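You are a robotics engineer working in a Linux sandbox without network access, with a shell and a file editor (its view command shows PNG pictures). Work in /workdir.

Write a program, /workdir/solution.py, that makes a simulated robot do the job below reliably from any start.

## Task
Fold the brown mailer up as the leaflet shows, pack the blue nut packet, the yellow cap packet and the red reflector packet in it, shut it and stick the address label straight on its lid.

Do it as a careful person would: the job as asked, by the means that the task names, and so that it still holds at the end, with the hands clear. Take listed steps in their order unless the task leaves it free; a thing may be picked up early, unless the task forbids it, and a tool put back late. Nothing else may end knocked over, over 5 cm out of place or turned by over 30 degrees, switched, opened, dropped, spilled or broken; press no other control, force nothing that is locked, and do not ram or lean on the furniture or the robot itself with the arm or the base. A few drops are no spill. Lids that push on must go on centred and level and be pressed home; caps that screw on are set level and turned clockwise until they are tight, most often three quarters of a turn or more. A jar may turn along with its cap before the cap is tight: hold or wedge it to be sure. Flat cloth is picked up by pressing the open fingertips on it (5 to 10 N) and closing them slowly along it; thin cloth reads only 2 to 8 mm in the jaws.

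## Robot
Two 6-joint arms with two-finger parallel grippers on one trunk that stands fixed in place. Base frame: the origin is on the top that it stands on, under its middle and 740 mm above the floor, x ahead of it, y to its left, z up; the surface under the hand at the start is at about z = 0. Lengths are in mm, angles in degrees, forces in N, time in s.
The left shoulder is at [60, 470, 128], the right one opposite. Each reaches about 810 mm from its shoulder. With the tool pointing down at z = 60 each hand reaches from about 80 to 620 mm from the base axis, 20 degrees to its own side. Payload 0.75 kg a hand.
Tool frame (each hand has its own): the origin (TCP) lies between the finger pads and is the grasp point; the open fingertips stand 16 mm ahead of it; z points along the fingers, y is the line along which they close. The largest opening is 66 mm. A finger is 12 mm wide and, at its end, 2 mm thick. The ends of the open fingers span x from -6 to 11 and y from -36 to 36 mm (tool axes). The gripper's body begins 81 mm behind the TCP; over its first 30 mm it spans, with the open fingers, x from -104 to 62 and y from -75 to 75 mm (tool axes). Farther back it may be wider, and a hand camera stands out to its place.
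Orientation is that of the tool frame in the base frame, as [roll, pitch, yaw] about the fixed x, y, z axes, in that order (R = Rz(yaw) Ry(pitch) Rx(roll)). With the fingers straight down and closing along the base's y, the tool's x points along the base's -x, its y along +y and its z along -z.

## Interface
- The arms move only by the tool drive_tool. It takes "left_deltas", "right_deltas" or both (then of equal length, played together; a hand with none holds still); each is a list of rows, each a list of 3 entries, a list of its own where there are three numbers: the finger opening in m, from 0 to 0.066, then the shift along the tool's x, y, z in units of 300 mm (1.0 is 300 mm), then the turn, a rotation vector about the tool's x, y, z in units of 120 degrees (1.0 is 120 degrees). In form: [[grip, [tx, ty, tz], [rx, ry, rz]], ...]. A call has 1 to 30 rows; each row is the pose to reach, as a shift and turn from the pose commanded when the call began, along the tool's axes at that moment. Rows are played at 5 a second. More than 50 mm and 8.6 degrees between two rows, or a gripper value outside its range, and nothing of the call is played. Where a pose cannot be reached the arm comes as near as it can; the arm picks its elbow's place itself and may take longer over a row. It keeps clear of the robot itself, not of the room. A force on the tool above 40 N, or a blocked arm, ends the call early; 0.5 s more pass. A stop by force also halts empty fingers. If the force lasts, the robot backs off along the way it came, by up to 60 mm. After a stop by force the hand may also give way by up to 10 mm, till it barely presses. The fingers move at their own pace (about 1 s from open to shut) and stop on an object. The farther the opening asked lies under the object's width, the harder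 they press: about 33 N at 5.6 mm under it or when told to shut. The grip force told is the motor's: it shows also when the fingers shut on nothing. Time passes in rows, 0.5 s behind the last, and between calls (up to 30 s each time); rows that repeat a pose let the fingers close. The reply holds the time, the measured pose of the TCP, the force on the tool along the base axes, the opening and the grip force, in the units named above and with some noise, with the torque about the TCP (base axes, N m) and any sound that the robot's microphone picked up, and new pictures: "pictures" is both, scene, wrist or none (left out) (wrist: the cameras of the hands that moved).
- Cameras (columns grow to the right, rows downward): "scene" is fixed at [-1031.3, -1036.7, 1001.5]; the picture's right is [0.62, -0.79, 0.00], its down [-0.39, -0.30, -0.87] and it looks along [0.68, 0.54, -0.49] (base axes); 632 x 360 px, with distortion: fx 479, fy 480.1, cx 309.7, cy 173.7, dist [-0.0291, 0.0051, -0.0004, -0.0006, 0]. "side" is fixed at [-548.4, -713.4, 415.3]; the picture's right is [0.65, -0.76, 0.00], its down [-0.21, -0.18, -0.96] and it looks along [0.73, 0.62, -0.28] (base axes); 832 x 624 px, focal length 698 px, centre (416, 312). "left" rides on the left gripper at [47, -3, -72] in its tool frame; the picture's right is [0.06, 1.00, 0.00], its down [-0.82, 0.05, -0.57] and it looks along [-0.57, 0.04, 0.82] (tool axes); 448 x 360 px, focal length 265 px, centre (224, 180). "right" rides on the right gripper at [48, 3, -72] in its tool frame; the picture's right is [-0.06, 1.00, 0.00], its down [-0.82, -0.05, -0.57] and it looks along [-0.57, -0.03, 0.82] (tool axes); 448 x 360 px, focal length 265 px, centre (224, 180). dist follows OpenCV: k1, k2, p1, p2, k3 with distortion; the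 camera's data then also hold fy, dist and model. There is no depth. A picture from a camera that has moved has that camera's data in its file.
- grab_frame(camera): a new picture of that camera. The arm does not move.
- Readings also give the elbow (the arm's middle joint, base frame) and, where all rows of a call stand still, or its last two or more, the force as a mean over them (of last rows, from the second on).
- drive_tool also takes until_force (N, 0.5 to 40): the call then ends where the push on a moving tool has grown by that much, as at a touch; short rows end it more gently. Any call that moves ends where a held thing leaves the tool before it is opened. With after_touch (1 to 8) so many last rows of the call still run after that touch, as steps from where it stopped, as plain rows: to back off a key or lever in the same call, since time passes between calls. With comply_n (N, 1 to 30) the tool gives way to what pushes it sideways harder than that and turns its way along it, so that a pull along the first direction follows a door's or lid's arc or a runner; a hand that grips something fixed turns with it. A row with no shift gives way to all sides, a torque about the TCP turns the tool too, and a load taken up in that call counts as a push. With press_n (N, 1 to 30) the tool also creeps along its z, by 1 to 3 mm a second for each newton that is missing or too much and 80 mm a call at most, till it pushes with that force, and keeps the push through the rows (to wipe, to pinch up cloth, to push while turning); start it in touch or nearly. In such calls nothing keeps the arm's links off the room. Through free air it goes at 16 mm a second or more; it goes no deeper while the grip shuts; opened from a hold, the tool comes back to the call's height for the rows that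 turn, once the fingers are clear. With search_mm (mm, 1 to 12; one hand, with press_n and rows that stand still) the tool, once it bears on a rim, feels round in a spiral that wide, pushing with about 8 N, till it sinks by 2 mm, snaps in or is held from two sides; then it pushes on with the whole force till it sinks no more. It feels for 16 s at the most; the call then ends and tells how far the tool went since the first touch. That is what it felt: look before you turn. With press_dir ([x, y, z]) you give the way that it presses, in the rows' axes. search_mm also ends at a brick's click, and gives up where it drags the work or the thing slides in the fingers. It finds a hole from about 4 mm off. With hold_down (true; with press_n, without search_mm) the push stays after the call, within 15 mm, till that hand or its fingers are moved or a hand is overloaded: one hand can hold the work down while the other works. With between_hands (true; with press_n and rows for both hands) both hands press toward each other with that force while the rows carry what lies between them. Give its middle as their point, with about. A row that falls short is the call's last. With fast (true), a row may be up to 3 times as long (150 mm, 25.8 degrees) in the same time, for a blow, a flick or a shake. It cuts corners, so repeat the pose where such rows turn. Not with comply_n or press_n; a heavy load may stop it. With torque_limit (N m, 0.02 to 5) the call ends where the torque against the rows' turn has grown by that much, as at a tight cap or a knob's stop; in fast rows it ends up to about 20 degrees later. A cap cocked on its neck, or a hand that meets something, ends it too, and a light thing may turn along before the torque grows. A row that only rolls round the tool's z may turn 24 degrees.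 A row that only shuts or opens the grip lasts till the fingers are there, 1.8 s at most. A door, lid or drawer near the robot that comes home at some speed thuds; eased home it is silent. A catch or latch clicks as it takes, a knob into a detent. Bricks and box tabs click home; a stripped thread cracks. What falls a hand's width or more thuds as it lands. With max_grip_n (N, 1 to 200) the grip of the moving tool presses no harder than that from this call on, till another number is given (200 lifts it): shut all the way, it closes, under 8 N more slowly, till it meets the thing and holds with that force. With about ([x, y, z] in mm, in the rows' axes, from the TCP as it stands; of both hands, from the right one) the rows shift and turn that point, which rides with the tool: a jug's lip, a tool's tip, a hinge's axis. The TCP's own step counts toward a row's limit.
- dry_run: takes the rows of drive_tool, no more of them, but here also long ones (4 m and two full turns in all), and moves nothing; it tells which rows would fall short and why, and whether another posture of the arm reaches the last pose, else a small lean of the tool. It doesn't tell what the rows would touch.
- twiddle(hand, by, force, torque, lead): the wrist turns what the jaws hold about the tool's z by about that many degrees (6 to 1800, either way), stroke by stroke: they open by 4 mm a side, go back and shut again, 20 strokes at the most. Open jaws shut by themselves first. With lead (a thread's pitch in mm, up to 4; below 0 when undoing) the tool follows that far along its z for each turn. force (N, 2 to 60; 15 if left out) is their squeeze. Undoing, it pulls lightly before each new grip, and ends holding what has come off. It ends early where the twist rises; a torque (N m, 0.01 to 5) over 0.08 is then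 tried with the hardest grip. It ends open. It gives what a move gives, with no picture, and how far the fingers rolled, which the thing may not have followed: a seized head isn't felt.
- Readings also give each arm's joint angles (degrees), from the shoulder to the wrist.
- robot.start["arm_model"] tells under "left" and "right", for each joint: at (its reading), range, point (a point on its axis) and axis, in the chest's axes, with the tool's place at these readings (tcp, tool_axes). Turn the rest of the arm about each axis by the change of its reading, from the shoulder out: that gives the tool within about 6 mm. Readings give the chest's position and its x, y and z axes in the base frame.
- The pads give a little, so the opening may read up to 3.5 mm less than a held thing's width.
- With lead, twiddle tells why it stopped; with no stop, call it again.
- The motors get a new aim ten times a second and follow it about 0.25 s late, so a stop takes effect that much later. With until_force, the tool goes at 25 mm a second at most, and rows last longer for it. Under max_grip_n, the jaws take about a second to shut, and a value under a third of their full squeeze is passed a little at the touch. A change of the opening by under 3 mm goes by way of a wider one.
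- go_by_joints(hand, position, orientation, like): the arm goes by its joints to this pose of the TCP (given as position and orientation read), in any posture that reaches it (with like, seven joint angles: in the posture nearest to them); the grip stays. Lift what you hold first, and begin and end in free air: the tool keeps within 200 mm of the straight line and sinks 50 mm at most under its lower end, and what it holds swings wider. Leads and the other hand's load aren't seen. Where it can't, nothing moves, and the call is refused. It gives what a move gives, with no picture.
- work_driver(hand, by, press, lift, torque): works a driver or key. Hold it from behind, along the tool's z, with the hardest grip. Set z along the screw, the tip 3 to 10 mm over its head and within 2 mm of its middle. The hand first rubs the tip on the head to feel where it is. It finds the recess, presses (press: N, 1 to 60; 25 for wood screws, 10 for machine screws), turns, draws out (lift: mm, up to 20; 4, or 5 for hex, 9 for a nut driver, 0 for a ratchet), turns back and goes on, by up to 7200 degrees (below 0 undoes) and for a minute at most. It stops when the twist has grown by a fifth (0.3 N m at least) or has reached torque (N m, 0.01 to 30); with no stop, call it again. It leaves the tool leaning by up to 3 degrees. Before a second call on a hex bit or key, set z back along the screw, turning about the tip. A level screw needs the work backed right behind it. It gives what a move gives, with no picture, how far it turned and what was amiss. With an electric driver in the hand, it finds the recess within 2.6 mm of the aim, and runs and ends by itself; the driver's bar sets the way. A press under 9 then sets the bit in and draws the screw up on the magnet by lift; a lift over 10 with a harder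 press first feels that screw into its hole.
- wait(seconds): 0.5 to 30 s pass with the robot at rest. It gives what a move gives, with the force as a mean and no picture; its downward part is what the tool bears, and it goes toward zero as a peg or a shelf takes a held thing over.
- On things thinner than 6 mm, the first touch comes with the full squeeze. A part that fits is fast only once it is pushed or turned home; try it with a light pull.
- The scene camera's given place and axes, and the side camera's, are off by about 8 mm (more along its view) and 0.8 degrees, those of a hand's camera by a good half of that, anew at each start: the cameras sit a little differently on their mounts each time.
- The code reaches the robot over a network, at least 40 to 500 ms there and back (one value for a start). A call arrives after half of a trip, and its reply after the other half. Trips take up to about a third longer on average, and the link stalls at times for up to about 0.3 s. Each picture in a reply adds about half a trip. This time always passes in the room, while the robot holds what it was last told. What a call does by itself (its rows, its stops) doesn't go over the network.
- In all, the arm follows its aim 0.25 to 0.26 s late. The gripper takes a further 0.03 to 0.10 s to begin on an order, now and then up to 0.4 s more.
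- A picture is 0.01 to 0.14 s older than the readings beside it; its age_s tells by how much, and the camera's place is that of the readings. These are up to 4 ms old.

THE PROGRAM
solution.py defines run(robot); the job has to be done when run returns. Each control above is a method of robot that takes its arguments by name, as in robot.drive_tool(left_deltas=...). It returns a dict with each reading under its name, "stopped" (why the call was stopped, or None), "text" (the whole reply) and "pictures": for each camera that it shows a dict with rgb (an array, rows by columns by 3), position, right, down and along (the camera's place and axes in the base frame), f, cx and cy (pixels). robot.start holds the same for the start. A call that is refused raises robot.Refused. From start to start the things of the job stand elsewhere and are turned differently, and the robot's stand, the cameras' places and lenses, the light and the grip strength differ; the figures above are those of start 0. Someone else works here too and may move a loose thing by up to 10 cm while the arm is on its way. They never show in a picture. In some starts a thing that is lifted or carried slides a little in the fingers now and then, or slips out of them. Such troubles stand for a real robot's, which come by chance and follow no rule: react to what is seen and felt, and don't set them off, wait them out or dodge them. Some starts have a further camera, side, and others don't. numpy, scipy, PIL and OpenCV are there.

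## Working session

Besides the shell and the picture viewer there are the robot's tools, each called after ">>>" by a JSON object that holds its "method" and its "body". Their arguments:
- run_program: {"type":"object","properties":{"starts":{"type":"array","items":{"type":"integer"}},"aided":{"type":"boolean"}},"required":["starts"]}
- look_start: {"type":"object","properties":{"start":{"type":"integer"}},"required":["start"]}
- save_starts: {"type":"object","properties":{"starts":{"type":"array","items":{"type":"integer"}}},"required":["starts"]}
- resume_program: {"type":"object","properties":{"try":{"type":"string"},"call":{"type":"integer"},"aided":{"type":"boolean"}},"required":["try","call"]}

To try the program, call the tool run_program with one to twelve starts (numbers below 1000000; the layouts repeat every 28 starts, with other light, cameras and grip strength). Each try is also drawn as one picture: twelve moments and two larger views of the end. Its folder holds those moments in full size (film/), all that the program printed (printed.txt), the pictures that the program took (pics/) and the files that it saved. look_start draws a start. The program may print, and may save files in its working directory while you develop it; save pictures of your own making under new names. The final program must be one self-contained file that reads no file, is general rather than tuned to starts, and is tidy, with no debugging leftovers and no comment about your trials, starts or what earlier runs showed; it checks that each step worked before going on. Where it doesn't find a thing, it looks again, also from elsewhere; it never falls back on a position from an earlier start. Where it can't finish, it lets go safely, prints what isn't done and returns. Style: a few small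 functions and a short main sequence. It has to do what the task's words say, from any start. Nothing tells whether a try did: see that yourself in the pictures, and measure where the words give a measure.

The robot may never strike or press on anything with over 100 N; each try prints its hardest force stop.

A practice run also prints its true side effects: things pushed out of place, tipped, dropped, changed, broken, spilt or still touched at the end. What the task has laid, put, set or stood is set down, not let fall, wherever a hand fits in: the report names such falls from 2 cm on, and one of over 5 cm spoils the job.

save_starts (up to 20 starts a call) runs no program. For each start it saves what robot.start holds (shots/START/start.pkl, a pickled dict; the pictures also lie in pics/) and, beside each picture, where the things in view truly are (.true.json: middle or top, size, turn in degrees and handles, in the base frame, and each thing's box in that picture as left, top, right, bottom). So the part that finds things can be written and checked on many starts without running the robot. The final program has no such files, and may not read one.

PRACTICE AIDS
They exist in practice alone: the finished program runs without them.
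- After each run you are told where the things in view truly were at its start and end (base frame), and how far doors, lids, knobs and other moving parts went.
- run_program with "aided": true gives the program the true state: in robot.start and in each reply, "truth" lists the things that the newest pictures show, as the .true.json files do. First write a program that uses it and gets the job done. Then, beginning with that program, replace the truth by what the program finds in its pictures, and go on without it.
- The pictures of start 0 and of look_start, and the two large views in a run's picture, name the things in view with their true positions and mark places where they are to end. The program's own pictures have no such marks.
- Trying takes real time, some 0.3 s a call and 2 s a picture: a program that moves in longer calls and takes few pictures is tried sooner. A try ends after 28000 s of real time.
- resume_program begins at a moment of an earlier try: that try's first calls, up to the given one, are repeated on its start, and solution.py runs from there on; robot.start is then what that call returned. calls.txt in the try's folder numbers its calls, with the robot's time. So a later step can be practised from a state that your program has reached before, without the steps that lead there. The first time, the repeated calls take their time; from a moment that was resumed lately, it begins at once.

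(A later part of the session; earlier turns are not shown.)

```bash
cd /workdir; cat dev/dbg.py dev/ops.py
```

```text
np.set_printoptions(precision=1, suppress=True, linewidth=170)
OFFS = {0: ([0.35, -0.49, 0.27, -1.12, -0.09, 0.21], [0.65, 0.1, -0.46, -1.65, 0.35, -1.88])}
def truth(rig):
    return {t['name'].replace('brown mailer ', '').replace('brown mailer', 'base').replace('wall top', 'top').replace(' wall', '').replace('lid wing', 'wing').replace(' flap', ''): t for t in rig.reply['truth']}
def true_box(rig):
    m = truth(rig)['base']; return planar(m['centre'][0], m['centre'][1], (m['yaw'] + 90 + 90) % 180 - 90)
def true_angles(rig):
    return {k: t['now'] for k, t in truth(rig).items() if 'now' in t}
def show(rig, tag, *arms):
    if 'truth' not in rig.reply: return
    B = true_box(rig); s = f"{tag} t={rig.reply['clock']} box={B[0, 3]:.0f},{B[1, 3]:.0f},{truth(rig)['base']['yaw'] + 90:.0f},t{truth(rig)['base']['tilt']}"
    for a in arms:
        s += f" {a.side[0].upper()} tip={apply(inv(B) @ a.pose, TIP).round()} err={(a.pose[:3, 3] - a.goal[:3, 3]).round()} F={a.force.round()} g={a.gap}".replace('.]', ']').replace('. ', ' ').replace('  ', ' ')
    now = {k: round(v) for k, v in true_angles(rig).items()}; old = show.__dict__.setdefault('old', {})
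    print(s, ' '.join(f"{k.replace('left ', 'L').replace('right ', 'R').replace(' ', '')}={v}" for k, v in sorted(now.items()) if abs(v - old.get(k, 0)) > 1))
    old.update({k: v for k, v in now.items() if abs(v - old.get(k, 0)) > 1})
def begin(robot, n=0):
    rig = Rig(robot)
    for a, o in zip((rig.left, rig.right), OFFS[n]):
        a.offsets = np.array(o); a.aim = a.aim._replace(pose=a.pose)
    return rig, rig.left, rig.right
def look(rig, box, *arms):
    if 'truth' not in rig.reply: return
    box.pose = true_box(rig); box.angles.update(true_angles(rig))
def snap(rig):
    if 'truth' in rig.reply: rig.robot.grab_frame(camera='side')

VERBOSE = False
def spanstate(rig, arm, crease, s, tag):
    if 'truth' not in rig.reply or not VERBOSE: return
    C = inv(crease) @ arm.pose
    f, r = (apply(C, TIP + (0, k * s * arm.gap / 2, 0)) for k in (1, -1))
    F = crease[:3, :3].T @ arm.force; M = crease[:3, :3].T @ rig.reply[arm.side + '_torque']
    print(f" {tag} f=({f[0]:.1f},{f[2]:.1f}) r=({r[0]:.1f},{r[2]:.1f}) F={F[0]:.0f},{F[2]:.0f} M={M[1]:.2f} g={arm.gap}")

import pickle, base64
class Counted:
    def __init__(s, robot, n): s.r, s.n, s.start = robot, n, robot.start
    def __getattr__(s, k):
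        def f(**a):
            s.n += 1
            r = getattr(s.r, k)(**a)
            if r.get('heard'): print('SOUND', s.n, r['heard'])
            return r
        return f
def staged(robot, stages, rig=None):
    box = Box(); box.pose = planar(102, 191, 7); marks = {}; first = None
    if rig is None:
        rig = begin(Counted(robot, 0))[0]
    rig.box = box
    if RESUME:
        first, (n, arms, box.__dict__) = pickle.loads(base64.b64decode(RESUME))
        if isinstance(rig.robot, Counted): rig.robot.n = n
        for a, d in zip(rig.arms.values(), arms):
            a.__dict__.update(d); a.aim = Aim(*d['aim'])
    for name, f in stages:
        if first and name != first: continue
        first = None
        if isinstance(rig.robot, Counted):
            marks[name] = pickle.loads(pickle.dumps((rig.robot.n, [{**a.__dict__, 'aim': tuple(a.aim)} for a in rig.arms.values()], box.__dict__)))
            pickle.dump(marks, open('marks.pkl', 'wb')); print('==', name, rig.robot.n)
        if f: f(rig, box)
        else: return


# ---------------------------------------------------------------- ways to use a hand

UP = np.array([0, 0, 1.])
HOME = planar(70, 195, 15)
CLEAR = 270.


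class Box:
    def __init__(self):
        self.pose, self.angles = np.eye(4), {}

    def frame(self, panel, **angles):
        return self.pose @ panel_frames({**self.angles, **{k.replace('_', ' '): v for k, v in angles.items()}})[panel]


def hand(point, heading, tilt, finger=0., roll=0):
    """Tool pose: the tip of a finger (y offset) at point; the fingers point toward heading and close along it."""
    return shift(*point) @ turn('z', heading - 90) @ turn('x', tilt) @ turn('z', roll) @ DOWN @ shift(*-(TIP + (0, finger, 0)))


def back(T, mm):
    return T @ shift(0, 0, -mm)


def above(T, z):
    return shift(0, 0, z - T[2, 3]) @ T


def rest(angle):
    return max(.545 * (angle - 8), 0)


def steps(a, b, step):
    return np.linspace(a, b, int(np.ceil(abs(b - a) / step)) + 1)


def on_flap(angle, r, off=0.):
    """A point on the outer face of a flap, in its crease's frame (x along the flat flap)."""
    a = np.radians(angle)
    return r * np.cos(a) + off * np.sin(a), 0, CARD / 2 + r * np.sin(a) - off * np.cos(a)


def swing(arm, A, B):
    """The poses from A to B with all joints turning evenly."""
    a = joints_for(arm.side, A, arm.q)
    b = joints_for(arm.side, B)
    if a is None or b is None:
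        raise Trouble(f'the {arm.side} hand cannot reach {B[:3, 3].round()}')
    return [forward(arm.side, q) for q in np.linspace(a, b, int(np.abs(b - a).max() / 6) + 2)[1:]]


def aloft(arm, T, z):
    """T raised to the height z, and drawn toward the shoulder as far as the arm's reach demands."""
    T = above(T, max(T[2, 3], z))
    x, y, rise = apply(T, (0, 0, -HAND)) - SHOULDER[arm.side]
    keep = min(1., np.sqrt(max(590 ** 2 - rise ** 2, 0)) / np.hypot(x, y))
    return shift(x * (keep - 1), y * (keep - 1), 0) @ T


def travel(rig, arm, *path, over=120., grip=None, **options):
    """Up to the height over, across, and down to the path's first pose."""
    A, B = (aloft(arm, T, over) for T in (arm.goal, path[0]))
    rig.go(arm, A, *swing(arm, A, B), *path, free=True, grip=grip, mm=42, degrees=7, **options)


def bear(rig, arm, want, tries=3):
    for _ in range(tries):
        if abs(want - arm.force[2]) < 3:
            return
        rig.go(arm, push=np.r_[arm.aim.push[:2], max(arm.aim.push[2] - (want - arm.force[2]) * .8, -want - 15)])


def hold_down(rig, arm, T, newtons=22, over=120.):
    travel(rig, arm, shift(0, 0, 25) @ T, over=over, grip=0)
    rig.go(arm, shift(0, 0, 6) @ T, mm=10, free=True)
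    rig.go(arm, T, (T, -.7 * newtons * UP), mm=4)
    bear(rig, arm, newtons)


def let_up(rig, arm, mm=40):
    rig.go(arm, (arm.goal, 0 * UP), shift(0, 0, 5) @ arm.goal, shift(0, 0, mm) @ arm.goal)


def try_prise(rig, arm, crease, length, s, top):
    """Lifts a flat flap: one finger presses beside its crease, the other takes its edge, and the hand rolls."""
    def span(tilt, gap, z=2.5):
        return crease @ hand((-3.5, 0, z), 180, tilt, finger=s * gap / 2, roll=90 - 90 * s)
    gap, tilt = length + 3, 2.8
    travel(rig, arm, span(tilt, length + 7, 20), grip=length + 7, over=40 if np.linalg.norm((arm.goal - crease)[:2, 3]) < 60 else 120)
    rig.go(arm, span(tilt, length + 7, 8), mm=12, free=True); spanstate(rig, arm, crease, s, 'hover')
    arm.bearing = 20 * s
    rig.go(arm, span(tilt, length + 7), (span(tilt, length + 7), -16 * UP), mm=3)
    bear(rig, arm, 22); spanstate(rig, arm, crease, s, 'down')
    rig.go(arm, *[span(tilt, gap)] * 6, grip=length - 14, max_grip_n=8)
    bear(rig, arm, 22); spanstate(rig, arm, crease, s, 'shut')
    for goal in (-10, -22, -35, -top):
        if arm.gap < length - 4:
            break
        tilt = goal
        rig.go(arm, span(tilt, gap), degrees=2); spanstate(rig, arm, crease, s, 'roll')
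        bear(rig, arm, 22, 1)
    held = arm.gap >= length - 4
    rig.go(arm, (span(tilt / 2, gap), -10 * UP), degrees=3)
    rig.go(arm, (span(tilt / 2, OPEN, 9), 0 * UP), *[span(tilt / 2, OPEN, 9)] * 2, span(tilt / 2, OPEN, 50), grip=OPEN, max_grip_n=200)
    arm.bearing = 0
    return held


def prise(rig, box, arm, crease, length, s, top=45):
    for _ in range(4):
        held = try_prise(rig, arm, box.pose @ crease, length, s, top)
        look(rig, box)
        if held:
            return
    raise Trouble('a flap would not lift')


def grasp_pose(point, inward, s):
    """The tool in a flat panel's plane, its fingertips at point."""
    return hand((*point, CARD / 2), inward, 90, roll=90 - 90 * s)


def front_wall(rig, box):
    L = rig.left
    prise(rig, box, L, planar(-56.5, 45, 180), 59, 1, 38)
    show(rig, 'front prised')
    G = grasp_pose((-95, 45), 0, 1)
    def at(a):
        return box.frame('front', front=a) @ G
    travel(rig, L, back(at(36), 30), grip=44, over=90)
    rig.go(L, at(36), mm=8)
    rig.go(L, *[at(36)] * 5, grip=0); show(rig, 'pinch', L)
    start = at(42)
    box.pose = HOME
    rig.go(L, start, at(42), mm=8, degrees=2); show(rig, 'carried', L)
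    rig.go(L, *[at(a) for a in steps(42, 125, 5)], push=-2 * UP); show(rig, 'up', L)
    for a, f in ((135, 6), (140, 12), (144, 18)):
        rig.go(L, at(a), push=-f * UP, degrees=3); show(rig, f'up{a}', L)
    rig.go(L, (at(130), 0 * UP), *[at(a) for a in steps(130, 79, 6)])
    rig.go(L, *[L.goal] * 3, back(L.goal, 40), grip=25)
    box.angles['front'] = 79
    look(rig, box); show(rig, 'released', L)


def back_wall(rig, box):
    L, R = rig.left, rig.right
    prise(rig, box, L, planar(225, 0, 0), 52, -1)
    box.angles['tuck'] = 22
    hold_down(rig, R, box.pose @ hand((0, -172, CARD), 90, 33), 25)
    look(rig, box); show(rig, 'tuck prised', R)
    G = grasp_pose((255, 20), 180, -1)
    T = box.frame('tuck', tuck=50) @ G
    travel(rig, L, back(T, 30), grip=52, over=90)
    rig.go(L, T, mm=8)
    rig.go(L, *[T] * 5, grip=0); show(rig, 'pinch', L)
    def at(a, lid=12):
        return box.frame('tuck', back=a, lid=np.interp(a, (0, 30), (0, lid)), tuck=np.interp(a, (0, 40, 110, 140), (50, 30, 10, 5))) @ G
    for a, b in ((0, 110), (110, 130), (130, 138), (138, 144)):
        rig.go(L, *[at(x) for x in steps(a, b, 4)], mm=15); show(rig, f'lift {b}', L)
    rig.go(L, *[box.frame('tuck', back=a, lid=np.interp(a, (78, 144), (2, 12)), tuck=np.interp(a, (78, 144), (20, 5))) @ G for a in steps(144, 78, 5)])
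    rig.go(L, *[L.goal] * 3, back(L.goal, 35), grip=25)
    box.angles.update(back=78, lid=2)
    look(rig, box); show(rig, 'released', L)


    let_up(rig, R, 120)


def aimed(tip, axis, bracket, finger=0.):
    """Tool pose: a fingertip at tip, the wrist in the direction axis from it, the camera on the side opposite bracket."""
    z = -unit(axis)
    y = unit(np.cross(bracket, z))
    T = shift(*tip)
    T[:3, :3] = np.c_[np.cross(y, z), y, z]
    return T @ shift(*-(TIP + (0, finger, 0)))


def park(rig, arm):
    sign = 1 if arm.side == 'left' else -1
    travel(rig, arm, hand((230, sign * 220, CLEAR), 0, 0, roll=0 if sign > 0 else 180), over=CLEAR)


def grab_box(rig, box, arm, angle=80):
    """Pinches the front wall; box.held is then the tool in the box's frame."""
    sign = 1 if arm.side == 'left' else -1
    T = box.frame('front', front=angle) @ grasp_pose((-89, sign * 72), -20 if sign > 0 else 12, sign)
    travel(rig, arm, back(T, 45), grip=36, over=CLEAR)
    rig.go(arm, T, mm=12)
    rig.go(arm, *[T] * 5, grip=0); show(rig, 'grab', arm)
    box.held = inv(box.pose) @ T


def slide_box(rig, box, arm, pose):
    rig.go(arm, (arm.goal, 0 * UP), pose @ box.held, mm=10, degrees=2)
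    box.pose = pose


# For each small flap the strokes that fold it: (its angle, the hand's lean outward, its lean inward, its roll).
STROKES = {
    'right back ear': [[(0, .9, -.1, -14), (30, .9, 0, -14), (60, .9, .28, -14), (90, .75, .55, -14), (160, .5, .8, -14)]],
    'right front ear': [[(0, .35, 0, 0), (60, .5, .17, 0), (160, .5, .42, 0)]],
    'left back ear': [[(0, 1, -.35, 20), (75, 1.1, .35, -25)], [(22, .25, .9, 100), (168, .3, .9, 100)]],
    'left front ear': [[(0, .3, 0, -50), (80, .4, -.12, -70), (120, .4, -.05, -80), (160, .3, .2, -90)]],
    'left wing': [[(48, .6, .2, 0), (85, .55, .5, 0), (170, .6, 1.25, 65)]],
    'right wing': [[(48, .6, .2, 10), (85, .6, .5, 20), (170, .8, 1.25, 75)]]}


def stroke_pose(box, flap, stroke, angle, off=3.):
    parent, crease, _, _ = PANELS[flap]
    W, (along, r) = box.frame(parent), {'front': (-78.5, 40), 'back': (78.5, 40), 'lid': (162, 37)}[parent]
    out, up, inward = W[:3, 1] * np.sign(crease[1]), W[:3, 0] * np.sign(along), W[:3, 2]
    angles, *columns = np.array(stroke).T
    lean_out, lean_in, roll = (np.interp(angle, angles, c) for c in columns)
    a, roll = np.radians([angle, roll])
    tip = (apply(W, (along, crease[1], CARD / 2)) + out * (r * np.cos(a) + off * np.sin(a))
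           + inward * (r * np.sin(a) - off * np.cos(a)))
    return aimed(tip, up + out * lean_out + inward * lean_in, inward * np.sin(roll) - out * np.cos(roll))


def fold_flap(rig, box, arm, flap):
    for stroke in STROKES[flap]:
        def at(angle, off=3.):
            return stroke_pose(box, flap, stroke, angle, off)
        first, top = stroke[0][0], stroke[-1][0]
        box.angles[flap] = first * 1.5
        travel(rig, arm, back(at(first, 24), 50) if first else shift(0, 0, 50) @ at(0, 28), grip=0,
               over=85 if first else 130)
        rig.go(arm, at(first, 24 - first / 2), free=True)
        for a, b in (((first, 120), (120, top)) if 'wing' in flap else ((first, top),)):
            rig.go(arm, *[at(x) for x in steps(a, b, 6)], mm=8); show(rig, f'{flap} {b}', arm)
        rig.go(arm, *[at(x) for x in steps(top, rest(top) - 18, 10)], back(at(rest(top) - 18, 8), 50), mm=12)
        look(rig, box); show(rig, 'released', arm)
    box.angles[flap] = 82


def roll_pose(box, s, angle):
    """Where the fingertip pushes the side flap, for the sum of its three creases' angles."""
    outer, over = min(angle, 90), max(angle - 90, 0)
    name, top = SIDES[s < 0], min(over / 2, 66)
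    F = box.pose @ panel_frames({name + ' outer': outer, name + ' top': top, name + ' inner': over - top})[name + ' inner']
    return apply(F, (-15, s * np.interp(angle, (90, 170, 270), (200, 207, 190)), -1))


def roll_hand(box, s, tip, tilt, finger, roll=0):
    """finger: how far outward of the hand's middle the pushing fingertip is."""
    out = box.pose[:3, 1] * s
    return aimed(tip, UP + out * np.tan(np.radians(tilt)), (box.pose @ turn('z', roll))[:3, 0] * -1, finger * -s)


def release(rig, arm, mm=50, gap=30):
    rig.go(arm, (arm.goal, 0 * UP), *[(arm.goal, None, gap)] * 3, back(arm.goal, mm))


def grab_back(rig, box, arm):
    sign = 1 if arm.side == 'left' else -1
    T = box.frame('back', back=72) @ aimed((103, sign * 76, CARD / 2), (.42, sign, 0), (1, 0, 0))
    travel(rig, arm, back(T, 80), grip=56, over=230)
    rig.go(arm, T, mm=15)
    rig.go(arm, *[T] * 6, grip=0); show(rig, 'grab', arm)
    box.held = inv(box.pose) @ T


def raise_side(rig, box, arm, holder, s):
    B = box.pose
    edge = -s * (221 if s < 0 else 100)
    def tilted(share):
        return B @ turn('x', s * share * np.degrees(np.arcsin(68 / (221 + abs(edge)))), (0, edge, 0))
    aside = shift(*(B[:3, 1] * 34))
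    rig.go(holder, (holder.goal, 0 * UP), (aside if s < 0 else np.eye(4)) @ tilted(1) @ box.held, degrees=1.5, mm=6); show(rig, 'tilted', holder)
    def at(angle, tilt=35., finger=33.):
        return roll_hand(box, s, roll_pose(box, s, angle), tilt, finger, np.interp(angle, (35, 92), (roll, 0)))
    roll = 25 if s > 0 else 0
    hook = roll_hand(box, s, apply(tilted(1), (-15, s * 199, -26)), 35, 33, roll)
    if s > 0:
        rig.go(arm, shift(*(B[:3, 1] * 70)) @ above(arm.goal, 160), free=True)
    travel(rig, arm, hook if s < 0 else aside @ hook, grip=OPEN, over=160)
    rig.move({holder: [tilted(1) @ box.held], arm: [hook]}, mm=8); show(rig, 'hook', arm)
    n = 10
    rig.move({holder: [tilted(1 - i / n) @ box.held for i in range(1, n + 1)], arm: [blend(hook, at(35), i / n) for i in range(1, n + 1)]})
    rig.go(holder, push=-8 * UP); show(rig, 'lowered', arm, holder)
    rig.go(arm, *[at(x) for x in steps(35, 92, 5)], mm=10); show(rig, 'raised', arm)


def roll_over(rig, box, arm, s):
    def at(angle, tilt=35., finger=33.):
        return roll_hand(box, s, roll_pose(box, s, angle), tilt, finger)
    rig.go(arm, *[at(x, np.interp(x, (90, 150), (35, 40))) for x in steps(92, 150, 5)], mm=10); show(rig, 'over', arm)
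    rig.go(arm, *[(at(150, 40, g / 2), None, g) for g in steps(66, 0, 9)])
    rig.go(arm, at(150, 18, 0), *[(at(150, 18, -g / 2), None, g) for g in steps(0, 66, 9)])
    rig.go(arm, *[at(x, np.interp(x, (150, 215), (18, 0)), -33) for x in steps(150, 245, 5)], mm=10); show(rig, f'roll', arm)
    def pinch(tilt, gap):
        return roll_hand(box, s, apply(box.pose, (-15, s * 99.5, 33)), tilt, gap / 2)
    rig.go(arm, *[(blend(arm.goal, pinch(-6, 18), i / 6), None, 66 - 8 * i) for i in range(1, 7)]); show(rig, 'closing', arm)
    rig.go(arm, *[pinch(-6, 16)] * 4, grip=0, max_grip_n=14); show(rig, 'squeezed', arm)
    for tilt in (2, 9, 16):
        rig.go(arm, pinch(tilt, arm.gap), degrees=3); show(rig, 'tilted', arm)
    rig.go(arm, pinch(0, arm.gap), degrees=3); show(rig, 'level', arm)


def seat(rig, box, arm, s):
    T, clicks = arm.goal, rig.clicks
    for k in range(2):
        rig.go(arm, (T, -(24 + 5 * k) * UP), T @ turn('y', -8 * s, TIP), T @ turn('y', 3 * s, TIP), T, degrees=3); show(rig, 'rocked', arm)
        if rig.clicks >= clicks + 2:
            break
    Y = apply(inv(box.pose) @ arm.pose, TIP)[1]
    rig.go(arm, T, T, max_grip_n=7)
    rig.go(arm, *[(T, None, 16)] * 3, (T, 0 * UP, 24), back(T, 50), max_grip_n=200); show(rig, 'released', arm)
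    T = roll_hand(box, s, apply(box.pose, (-15, Y - s * 2, 63)), 0, 0)
    rig.go(arm, *[shift(0, 0, 12) @ T] * 3, grip=0, free=True)
    rig.go(arm, T, (T, -22 * UP), T, mm=3); show(rig, 'pressed', arm)
    let_up(rig, arm); show(rig, 'up', arm)


def right_ears(rig, box):
    park(rig, rig.right)
    grab_box(rig, box, rig.left)
    slide_box(rig, box, rig.left, planar(215, 168, 0))
    rig.go(rig.left, push=-10 * UP)
    look(rig, box); show(rig, 'slid', rig.left); box.held = inv(box.pose) @ rig.left.goal
    for wall in ('back', 'front'):
        fold_flap(rig, box, rig.right, f'right {wall} ear')


def right_roll(rig, box):
    L, R = rig.left, rig.right
    release(rig, L)
    look(rig, box)
    grab_back(rig, box, L)
    raise_side(rig, box, R, L, -1)
    rig.go(L, box.pose @ turn('y', -19, (56.5, 0, 1.5)) @ box.held, degrees=3); show(rig, 'upright', L)
    look(rig, box)
    roll_over(rig, box, R, -1)
    release(rig, L, 80)
    look(rig, box)
    grab_box(rig, box, L)
    rig.go(L, (L.goal, -6 * UP), box.pose @ turn('y', 11, (-56.5, 0, 1.5)) @ box.held, degrees=2)
    seat(rig, box, R, -1)
    box.angles.update(back=86, front=90)


def grab_side(rig, box, arm, s, x=-15, lean=0.):
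    T = box.pose @ aimed((x, s * 94.6, 32 + 25 * lean), (-lean, 0, 1), (-1, 0, 0))
    travel(rig, arm, back(T, 50), grip=34, over=130)
    rig.go(arm, T, mm=12)
    rig.go(arm, *[T] * 5, grip=0); show(rig, 'grab', arm)
    box.held = inv(box.pose) @ T


def left_ears(rig, box):
    L, R = rig.left, rig.right
    release(rig, L); park(rig, L)
    look(rig, box)
    grab_side(rig, box, R, -1)
    slide_box(rig, box, R, planar(228, 48, 0))
    rig.go(R, push=-10 * UP)
    look(rig, box); show(rig, 'slid', R); box.held = inv(box.pose) @ R.goal
    for wall in ('back', 'front'):
        fold_flap(rig, box, L, f'left {wall} ear')


def left_roll(rig, box):
    L, R = rig.left, rig.right
    slide_box(rig, box, R, planar(240, 58, 8))
    snap(rig); look(rig, box); box.held = inv(box.pose) @ R.goal
    raise_side(rig, box, L, R, 1); snap(rig)


def left_roll2(rig, box):
    L, R = rig.left, rig.right
    look(rig, box)
    roll_over(rig, box, L, 1)
    seat(rig, box, L, 1); snap(rig)


def pack(rig, box):
    L, R = rig.left, rig.right
    rig.go(L, shift(-30, 60, 0) @ L.goal); park(rig, L)
    slide_box(rig, box, R, planar(226, 48, 0))
    release(rig, R)
    things = {'blue': (17, -185, 3, 45), 'yellow': (28, -265, 7, 46), 'red': (120, -217, -83, 40)}
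    for name, s in (('blue', 1), ('red', -1), ('yellow', 0)):
        x, y, yaw, width = things[name]
        yaw = (yaw + 60) % 180 - 60 + 180 * 0
        G = planar(x, y, yaw) @ aimed((0, 0, 16), UP, (1, 0, 0))
        travel(rig, R, shift(0, 0, 45) @ G, grip=width + 16, over=150)
        rig.go(R, G, mm=12)
        rig.go(R, *[G] * 5, grip=0, max_grip_n=15); show(rig, 'grip', R)
        look(rig, box)
        P = box.pose @ shift(-9, s * (78 - width), 0) @ turn('x', 20 * s, (0, 0, CARD + .5)) @ aimed((0, s * width / 2, CARD + 4.5), UP, (-1, 0, 0))
        door = [shift(*box.pose[:3, :3] @ v) @ P for v in ((-20, -8 * s, 88), (0, -6 * s, 70))]
        travel(rig, R, *door, over=120)
        rig.go(R, shift(0, 0, 12) @ P, free=True, mm=20)
        rig.go(R, P, mm=4); show(rig, 'down', R)
        rig.go(R, *[P] * 4, back(P, 20), *door[::-1], grip=width + 7, max_grip_n=200)
        if 'truth' in rig.reply:
            print([(k[:3], apply(inv(true_box(rig)), t['centre']).round(), t['yaw'], t['tilt']) for k, t in truth(rig).items() if 'packet' in k])
    rig.go(R, shift(-30, 0, 40) @ R.goal); park(rig, R); rig.robot.grab_frame(camera='left') if 'truth' in rig.reply else 0


def bend_wing(rig, box, arm, s):
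    flap = SIDES[s < 0] + ' wing'
    G = aimed((187, s * 117, CARD / 2), (1, s * .55, 0), (0, -s, 0))
    def at(angle):
        return box.frame(flap, **{flap: angle}) @ G
    travel(rig, arm, back(at(0), 50), grip=30, over=230)
    rig.go(arm, at(0), mm=12)
    rig.go(arm, *[at(0)] * 4, grip=0); show(rig, 'pinch', arm)
    for a, b in ((0, 30), (30, 110)):
        rig.go(arm, *[at(x) for x in steps(a, b, 5)]); show(rig, f'wing {b}', arm)
    rig.go(arm, *[at(x) for x in steps(110, 61, 6)])
    release(rig, arm, 45, 20)
    rig.go(arm, shift(*box.pose[:3, 1] * s * 40) @ arm.goal)
    look(rig, box); show(rig, 'released', arm)
    fold_flap(rig, box, arm, flap)
    rig.go(arm, shift(*box.pose[:3, :3] @ (-30, s * 40, 0)) @ arm.goal)


def wings(rig, box):
    L, R = rig.left, rig.right
    look(rig, box)
    grab_side(rig, box, L, 1)
    rig.go(L, push=-10 * UP)
    look(rig, box)
    bend_wing(rig, box, R, -1)


def wings2(rig, box):
    L, R = rig.left, rig.right
    grab_side(rig, box, R, -1, -24, .4)
    rig.go(R, push=-10 * UP)
    release(rig, L)
    rig.go(L, shift(-30, 60, 0) @ L.goal)
    look(rig, box)
    bend_wing(rig, box, L, 1); snap(rig)


def tuck(rig, box):
    L, R = rig.left, rig.right
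    look(rig, box)
    G = grasp_pose((250, 35), 180 + 30, -1)
    def at(lid, angle):
        return box.frame('tuck', lid=lid, tuck=angle) @ G
    travel(rig, L, back(at(0, 20), 55), grip=44, over=260)
    rig.go(L, at(0, 20), mm=12)
    rig.go(L, *[L.goal] * 5, grip=0); show(rig, 'pinch', L)
    rig.go(L, *[at(0, a) for a in steps(20, 105, 5)]); show(rig, 'tuck', L)
    rig.go(L, *[at(0, a) for a in steps(105, 45, 6)])
    release(rig, R); rig.go(R, shift(-30, -60, 0) @ R.goal); park(rig, R)
    for a, b in ((0, 25), (25, 55)):
        rig.go(L, *[(at(x, 45), -7 * UP) for x in steps(a, b, 2.5)]); show(rig, 'lid', L)
    rig.go(L, *[(at(a, 56), 0 * UP) for a in steps(50, 33, 4)])
    release(rig, L, 70, 24); show(rig, 'released', L)
    box.angles.update(lid=26, tuck=54)


def shut(rig, box):
    L, R = rig.left, rig.right
    rig.go(L, back(L.goal, 25))
    look(rig, box)
    stop = box.pose @ aimed((60, 0, 45), (.75, -.6, 1), (0, 1, 0))
    travel(rig, R, shift(*box.pose[:3, :3] @ (20, -20, 50)) @ stop, grip=0, over=250)
    rig.go(R, shift(*box.pose[:3, 0] * 10) @ stop, stop, mm=15)
    look(rig, box); show(rig, 'stop', R)
    def astride(tip, finger, gap):
        return aimed(tip, box.pose[:3, :3] @ (-.27, 0, 1), -box.pose[:3, 1], finger * gap / 2), None, gap
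    lid, angle, shut = box.angles['lid'], box.angles['tuck'], 180 - box.angles['back']
    FS = np.sign(astride((0, 0, 0), 0, 0)[0][:3, 1] @ box.pose[:3, 0])
    def way(a):
        share = np.interp(a, (lid, shut - 38), (0, 1))
        T = astride(apply(box.frame('tuck', lid=a, tuck=angle + (118 - angle) * share), (225 + 36, 0, 0)), -FS, 44)[0]
        return T, box.pose[:3, :3] @ (4.5, 0, -2) * share
    T = way(lid)[0]
    travel(rig, L, shift(0, 0, 30) @ T, grip=44, over=230)
    rig.go(L, T, mm=10); show(rig, 'astride', L)
    for a, b in ((lid, 42), (42, shut - 38), (shut - 38, shut - 30), (shut - 30, shut - 21)):
        rig.go(L, *[way(x) for x in steps(a, b, 2)]); show(rig, 'closing', L)
    snap(rig)
    rear = apply(L.goal, TIP + (0, FS * 22, 0))
    rig.go(L, *[(astride(rear, FS, g)[0], -2 * UP, g) for g in steps(44, OPEN, 4)], push=0 * UP); show(rig, 'opened', L)
    spot = apply(inv(box.frame('lid', lid=shut - 21)), rear) * (1, 1, 0)
    rig.go(L, *[astride(apply(box.frame('lid', lid=a), spot), FS, OPEN) for a in steps(shut - 21, shut, 2)]); show(rig, 'down', L)
    rig.go(L, push=-10 * UP); show(rig, 'pressed', L)
    let_up(rig, L, 90); show(rig, 'up', L); rig.wait(3); show(rig, 'later'); snap(rig)
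    rig.go(R, shift(20, -20, 120) @ R.goal)


def label_hand(frame, pitch, x=-26., z=0.):
    """The tool pinching the near end of a label that lies in frame."""
    a = np.radians(pitch)
    return frame @ aimed((x, 0, z), (-np.cos(a), 0, np.sin(a)), (0, 1, 0))


def tell_label(rig, tag, arm):
    if 'truth' in rig.reply:
        t = truth(rig).get('address label')
        print(tag, 'tip', apply(arm.pose, TIP).round(), 'F', arm.force.round(), 'g', arm.gap, t and (t['centre'], t['size'], t['yaw'], t['tilt']))


def take_label(rig, box):
    L, R = rig.left, rig.right
    park(rig, L)
    S = shift(217, -209, 87) @ turn('z', 5)
    G = label_hand(S, 20)
    travel(rig, R, back(G, 45), grip=30, over=200, pictures='wrist' if 'truth' in rig.reply else 'none')
    rig.go(R, G, mm=10, pictures='wrist'); tell_label(rig, 'at', R)
    rig.go(R, *[G] * 4, grip=0); tell_label(rig, 'pinched', R); snap(rig)
    for x, z in ((1, 8), (4, 20), (9, 35), (12, 60)):
        rig.go(R, label_hand(S, 20, -26 + x, z), mm=4); tell_label(rig, 'peel', R)
    snap(rig)
    for p in (10, 30):
        rig.go(R, label_hand(S, p, -40, 80), pictures='wrist'); tell_label(rig, f'pitch {p}', R); snap(rig)
```

```bash
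cd /workdir; cat dev/e9.py; cat dev/mk.sh
```

```text
def run(robot, rig=None):
    staged(robot, [('front', front_wall), ('back', back_wall), ('rears', right_ears), ('rroll', right_roll), ('lears', left_ears), ('lroll', left_roll), ('lroll2', left_roll2), ('pack', pack), ('wings', wings), ('wings2', wings2), ('tuck', tuck), ('shut', shut), ('label', take_label), ('end', None)], rig)
#!/bin/sh
# mk.sh exp.py [TRY MARK [STAGE]]
cd /workdir; cat dev/geo.py dev/box.py dev/arm.py dev/dbg.py dev/ops.py "$1" > solution.py
python3 - "$2" "$3" "${4:-$3}" >> solution.py <<'P'
import sys,pickle,base64,glob
t,s,n=sys.argv[1:]
if t:
    d=glob.glob(f'runs/{t}*')[0]; m=pickle.load(open(d+'/marks.pkl','rb'))[s]
    print('RESUME =',base64.b64encode(pickle.dumps((n,m)))); print('resume',d[5:],'call',m[0],file=sys.stderr)
else: print('RESUME = None')
P
python3 -m py_compile solution.py
```

```bash
cd /workdir; ls runs/044_start0 runs/044_start0/pics; cat runs/044_start0/printed.txt | tail -30; cat dev/mont.py; cat dev/dry.py; cat dev/chk.py
```

```text
runs/044_start0:
calls.txt
film
film.png
marks.pkl
pics
printed.txt
solution.py

runs/044_start0/pics:
339_right.json
339_right.png
340_right.json
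340_right.png
342_side.json
342_side.png
347_side.json
347_side.png
348_right.json
348_right.png
349_side.json
349_side.png
350_right.json
350_right.png
351_side.json
351_side.png
== label 274
at tip [ 190. -211.   87.] F [-1.  1.  2.] g 30.0 ([217.0, -209.0, 87.0], [56.0, 80.0, 0.0], -85.0, 0)
pinched tip [ 190. -210.   92.] F [-4. -2. 12.] g 0.0 ([218.0, -209.0, 91.0], [56.0, 80.0, 0.0], -85.0, 0)
peel tip [ 191. -210.   95.] F [-1.  2. -2.] g 0.0 ([218.0, -209.0, 93.0], [56.0, 80.0, 0.0], -85.0, 4)
peel tip [ 194. -210.  107.] F [ 1.  1. -3.] g 0.0 ([221.0, -210.0, 99.0], [56.0, 80.0, 0.0], -86.0, 17)
peel tip [ 199. -210.  121.] F [ 0. -0. -3.] g 0.0 ([224.0, -210.0, 109.0], [56.0, 80.0, 0.0], -86.0, 26)
peel tip [ 202. -210.  147.] F [ 0.  0. -2.] g 0.0 ([227.0, -210.0, 135.0], [56.0, 80.0, 0.0], -86.0, 26)
pitch 10 tip [ 176. -211.  168.] F [ 1. -2.  0.] g 0.0 ([203.0, -211.0, 160.0], [56.0, 80.0, 0.0], -86.0, 16)
pitch 30 tip [ 176. -211.  167.] F [-0. -0. -2.] g 0.0 ([199.0, -212.0, 151.0], [56.0, 80.0, 0.0], -86.0, 36)
== end 289
import sys,glob
from PIL import Image, ImageDraw
def mont(files,out,cols=3,scale=1.0,rot=False):
    ims=[Image.open(f).convert('RGB') for f in files]
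    if rot: ims=[m.rotate(180) for m in ims]
    w=int(max(m.width for m in ims)*scale);h=int(max(m.height for m in ims)*scale)
    W=Image.new('RGB',(w*cols,h*((len(ims)+cols-1)//cols)))
    for i,(m,f) in enumerate(zip(ims,files)):
        m=m.resize((int(m.width*scale),int(m.height*scale)),Image.LANCZOS)
        ImageDraw.Draw(m).text((3,3),f.split('/')[-1][:-4],fill=(255,255,0))
        W.paste(m,((i%cols)*w,(i//cols)*h))
    W.save(out)
if __name__=='__main__':
    a=sys.argv[1:]
    mont(a[3:],'/workdir/pics/m.png',int(a[0]),float(a[1]),a[2]=='r')
"""Runs solution.py without physics; reports reach and collisions (hand-hand, hand-world) per call."""
import sys,pickle,inspect
sys.path.insert(0,'/workdir/dev'); sys.path.insert(0,'/workdir')
import numpy as np, chk, solution as S
class Fake(S.Rig):
    def play(s,tracks,pictures='none',**o):
        s.capped=o.get('max_grip_n',8 if s.capped else 200)<100
        worst={}; qs={a.side:[] for a in tracks}
        for i in range(max(map(len,tracks.values()))):
            for a,t in tracks.items():
                aim=t[min(i,len(t)-1)]; q=S.joints_for(a.side,aim.pose,a.q)
                if q is None: worst[a.side+' UNREACH']=0
                else:
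                    if np.abs(q-a.q).max()>25: worst[a.side+' JUMP']=int(np.abs(q-a.q).max())
                    a.q=q; qs[a.side].append(q)
                a.aim=aim; a.gap=max(aim.grip,3)+(17 if s.capped else 0); a.force=-aim.push
            if i%2==0 or i==len(t)-1:
                out,_=chk.check({a.side:(a.goal,a.gap) for a in s.arms.values()},near={a.side:a.q for a in s.arms.values()})
                bp=chk.box_parts(s.box.pose,s.box.angles); high={k:v for k,v in bp.items() if k in('lid','tuck','left wing','right wing','front')} if s.box.angles.get('back',0)>60 else {}
                for a in tracks:
                    P=chk.hand_parts(a.goal,a.gap)[0]; out.update(chk.near_pairs(P,bp if s.panels else high,6,a.side[0].upper()+':'))
                for k,v in out.items(): worst[k]=min(v,worst.get(k,99))
        s.rows+=i+3.5; s.calls+=1
        fr=[f for f in inspect.stack() if f.filename.endswith('solution.py') and f.function not in('go','move','run')]
        for side,q in qs.items():
            if q:
                q=np.array(q)
                if np.abs(q[:,4]).min()<18 or np.abs(q[:,[3,5]]).max()>160 or q[:,4].max()>118 or q[:,2].min()<38 or q[:,2].max()>168: worst[side[0]+'q']=f'{q.min(0).round()}..{q.max(0).round()}'.replace('.]',']').replace('. ',' ')
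        if worst and worst!=s.last and (len(sys.argv)<2 or any(f.function in sys.argv[1:] for f in fr)): print('<'.join(f'{f.function}:{f.lineno}' for f in fr[:2]),worst)
        s.last=worst
    capped=False; panels=False; rows=0; calls=0; last=None
    def move(s,paths,grip=None,push=None,mm=30,degrees=6,free=False,**o):
        s.panels=free and any(f.function=='travel' for f in inspect.stack()[:4]); return super().move(paths,grip,push,mm,degrees,False,**o)
    def wait(s,t): pass
class Rb: start=pickle.load(open('/workdir/shots/0/start.pkl','rb'))
Rb.start.pop('truth',None); Rb.start['text']=''
rig=Fake(Rb)
S.run(Rb,rig); print('calls',rig.calls,'sim s',rig.rows*.2)
import numpy as np, cv2
from scipy.spatial import ConvexHull
from itertools import product
for f in ('geo','box','arm'): exec(open(f'/workdir/dev/{f}.py').read())
class Hull:
    def __init__(s, pts):
        pts=np.array(pts,float); h=ConvexHull(pts); s.v=pts[h.vertices]; s.eq=np.unique(h.equations.round(4),axis=0)
        s.faces=[]
        P=[]
        for e in s.eq:
            f=s.v[np.abs(s.v@e[:3]+e[3])<.1]
            if len(f)<3: continue
            c=f.mean(0); a=unit(f[0]-c); b=np.cross(e[:3],a); f=f[np.argsort(np.arctan2((f-c)@b,(f-c)@a))]; s.faces.append(f)
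            for p,q in zip(f,np.roll(f,1,0)):
                P+=list(np.linspace(p,q,int(np.linalg.norm(p-q)/5)+2))
        s.p=np.unique(np.round(P,1),axis=0); s.c=s.v.mean(0); s.r=np.linalg.norm(s.v-s.c,axis=1).max()
def cube(x,y,z): return Hull(list(product(x,y,z)))
def cyl(r,z0,z1): return Hull([(r*np.cos(a),r*np.sin(a),z) for a in np.arange(12)*np.pi/6 for z in (z0,z1)])
FING=Hull([(x,y,16.3) for x in(-1.5,8.3) for y in(0,2)]+[(x,y,-39) for x in(-23,30) for y in(4.3,30)]+[(x,y,-81) for x in(-23,30) for y in(7,26)])
HANDP={'rail':cube((-30,30),(-73,73),(-100,-81)),'motor':cube((-28,28),(-38,38),(-215,-100)),'bracket':cube((-108,-28),(-25,25),(-133,-90)),'cam':cube((38,62),(-24,24),(-95,-65))}
FORE=cyl(27,0,300); UPPER=cyl(32,0,306)
WORLD={'foot':(cyl(50,0,45),shift(-10,0,0)),'block':(cyl(38,45,115),shift(-10,0,0)),'bar':(cyl(22,0,500),shift(-10,0,110)@turn('y',-17.5)),
 'lbase':(cyl(75,0,165),shift(60,470,0)),'lbase2':(cube((-150,160),(-95,95),(6,14)),shift(60,470,0)),'lbox':(cube((-200,-70),(-55,55),(6,65)),shift(60,470,0)),'rbase':(cyl(75,0,165),shift(60,-470,0)),
 'leaflet':(Hull([(x,y,z) for y in(-100,400) for x,z in((400,0),(593,265),(593,0))]),np.eye(4)),
 'board':(cube((-40,360),(-320,-73),(0,12)),np.eye(4)),'feeder':(cube((185,345),(-300,-105),(0,87)),np.eye(4))}
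PH={n:Hull([(x,y,z) for x,y in p[3] for z in(0,3)]) for n,p in PANELS.items()}
def hand_parts(T,g,side=None,near=None):
    d={k:(h,T) for k,h in HANDP.items()}
    d['f+']=(FING,T@shift(0,g/2,0)); d['f-']=(FING,T@np.diag([1,-1,1,1.])@shift(0,g/2,0))
    q=joints_for(side,T,near) if side else None
    if q is not None:
        F=links(side,q); d['fore']=(FORE,F[3]); d['upper']=(UPPER,F[1]@turn('y',11.2))
    return d,q
def box_parts(B,ang): return {n:(PH[n],B@F) for n,F in panel_frames(ang).items()}
def dist(a,b):
    (h,T),(k,U)=a,b
    d=np.linalg.norm(apply(T,h.c)-apply(U,k.c))-h.r-k.r
    if d>40: return d
    M=inv(U)@T
    return min((apply(M,h.p)@k.eq[:,:3].T+k.eq[:,3]).max(1).min(),(apply(inv(M),k.p)@h.eq[:,:3].T+h.eq[:,3]).max(1).min())
def near_pairs(A,Bp,lim,tag=''):
    return {f'{tag}{a}/{b}':round(d) for a in A for b in Bp if (d:=dist(A[a],Bp[b]))<lim}
def check(hands,B=None,ang={},lim=12,fl=3,near={}):
    """hands: {side:(T,gap)}"""
    out={}; P={}; Q={}
    for s,(T,g) in hands.items():
        P[s],Q[s]=hand_parts(T,g,s,near.get(s)); t=s[0].upper()+':'
        if Q[s] is None: out[t+'UNREACH']=0
        out.update(near_pairs({k:v for k,v in P[s].items() if k!='upper'},WORLD,lim+2,t))
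        for k,(h,U) in P[s].items():
            z=apply(U,h.v)[:,2].min()
            if z<(lim if k[:2] not in('f+','f-') else 0): out[t+k+'/table']=round(z)
        if B is not None:
            bp=box_parts(B,ang)
            out.update(near_pairs({k:v for k,v in P[s].items() if k not in('f+','f-')},bp,lim,t))
            out.update(near_pairs({k:P[s][k] for k in('f+','f-')},bp,fl,t))
    if len(P)==2: out.update(near_pairs(P['left'],P['right'],lim+10,'LR:'))
    if B is not None: out.update({k:v for k,v in near_pairs(box_parts(B,ang),{k:v for k,v in WORLD.items() if k!='lbase2'},5,'box:').items()})
    return out,Q
def draw(hands,B=None,ang={},az=225,el=35,centre=None,scale=1.1,size=(480,400),world=True):
    parts=[]
    for s,(T,g) in hands.items(): parts+=[(v,(90,90,200) if s=='left' else (90,170,90)) for k,v in hand_parts(T,g,s)[0].items() if k!='upper']
    if B is not None: parts+=[(v,(215,170,110)) for v in box_parts(B,ang).values()]
    if world: parts+=[(v,(170,170,170)) for k,v in WORLD.items() if k in('foot','block','lbase','leaflet','board','feeder')]
    V=(turn('z',az+90)@turn('x',90-el))[:3,:3]; c=np.array(centre if centre is not None else B[:3,3]+(20,0,70))
    img=np.full((size[1],size[0],3),245,np.uint8); zb=np.full(img.shape[:2],-1e9); yy,xx=np.mgrid[:size[1],:size[0]]
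    for (h,T),col in parts:
        for f in h.faces:
            p=(apply(T,f)-c)@V*scale*(1,-1,1)+(size[0]/2,size[1]/2,0); n=np.cross(p[1]-p[0],p[2]-p[0])
            if abs(n[2])<1e-3: continue
            m=np.zeros(zb.shape,np.uint8); pi=np.round(p[:,:2]).astype(np.int32); cv2.fillConvexPoly(m,pi,1); cv2.polylines(m,[pi],True,2)
            z=np.clip(p[0,2]-(n[0]*(xx-p[0,0])+n[1]*(yy-p[0,1]))/n[2],p[:,2].min(),p[:,2].max()); k=(m>0)&(z>zb); zb[k]=z[k]
            img[k]=np.array(col)*(.55+.45*abs(unit(n)[2])); img[k&(m==2)]=np.array(col)*.4
    return img
def sheet(ims,cols=4):
    ims=ims+[ims[0]*0]*(-len(ims)%cols)
    cv2.imwrite('/workdir/pics/m.png',np.vstack([np.hstack(ims[i:i+cols]) for i in range(0,len(ims),cols)])[...,::-1])
```

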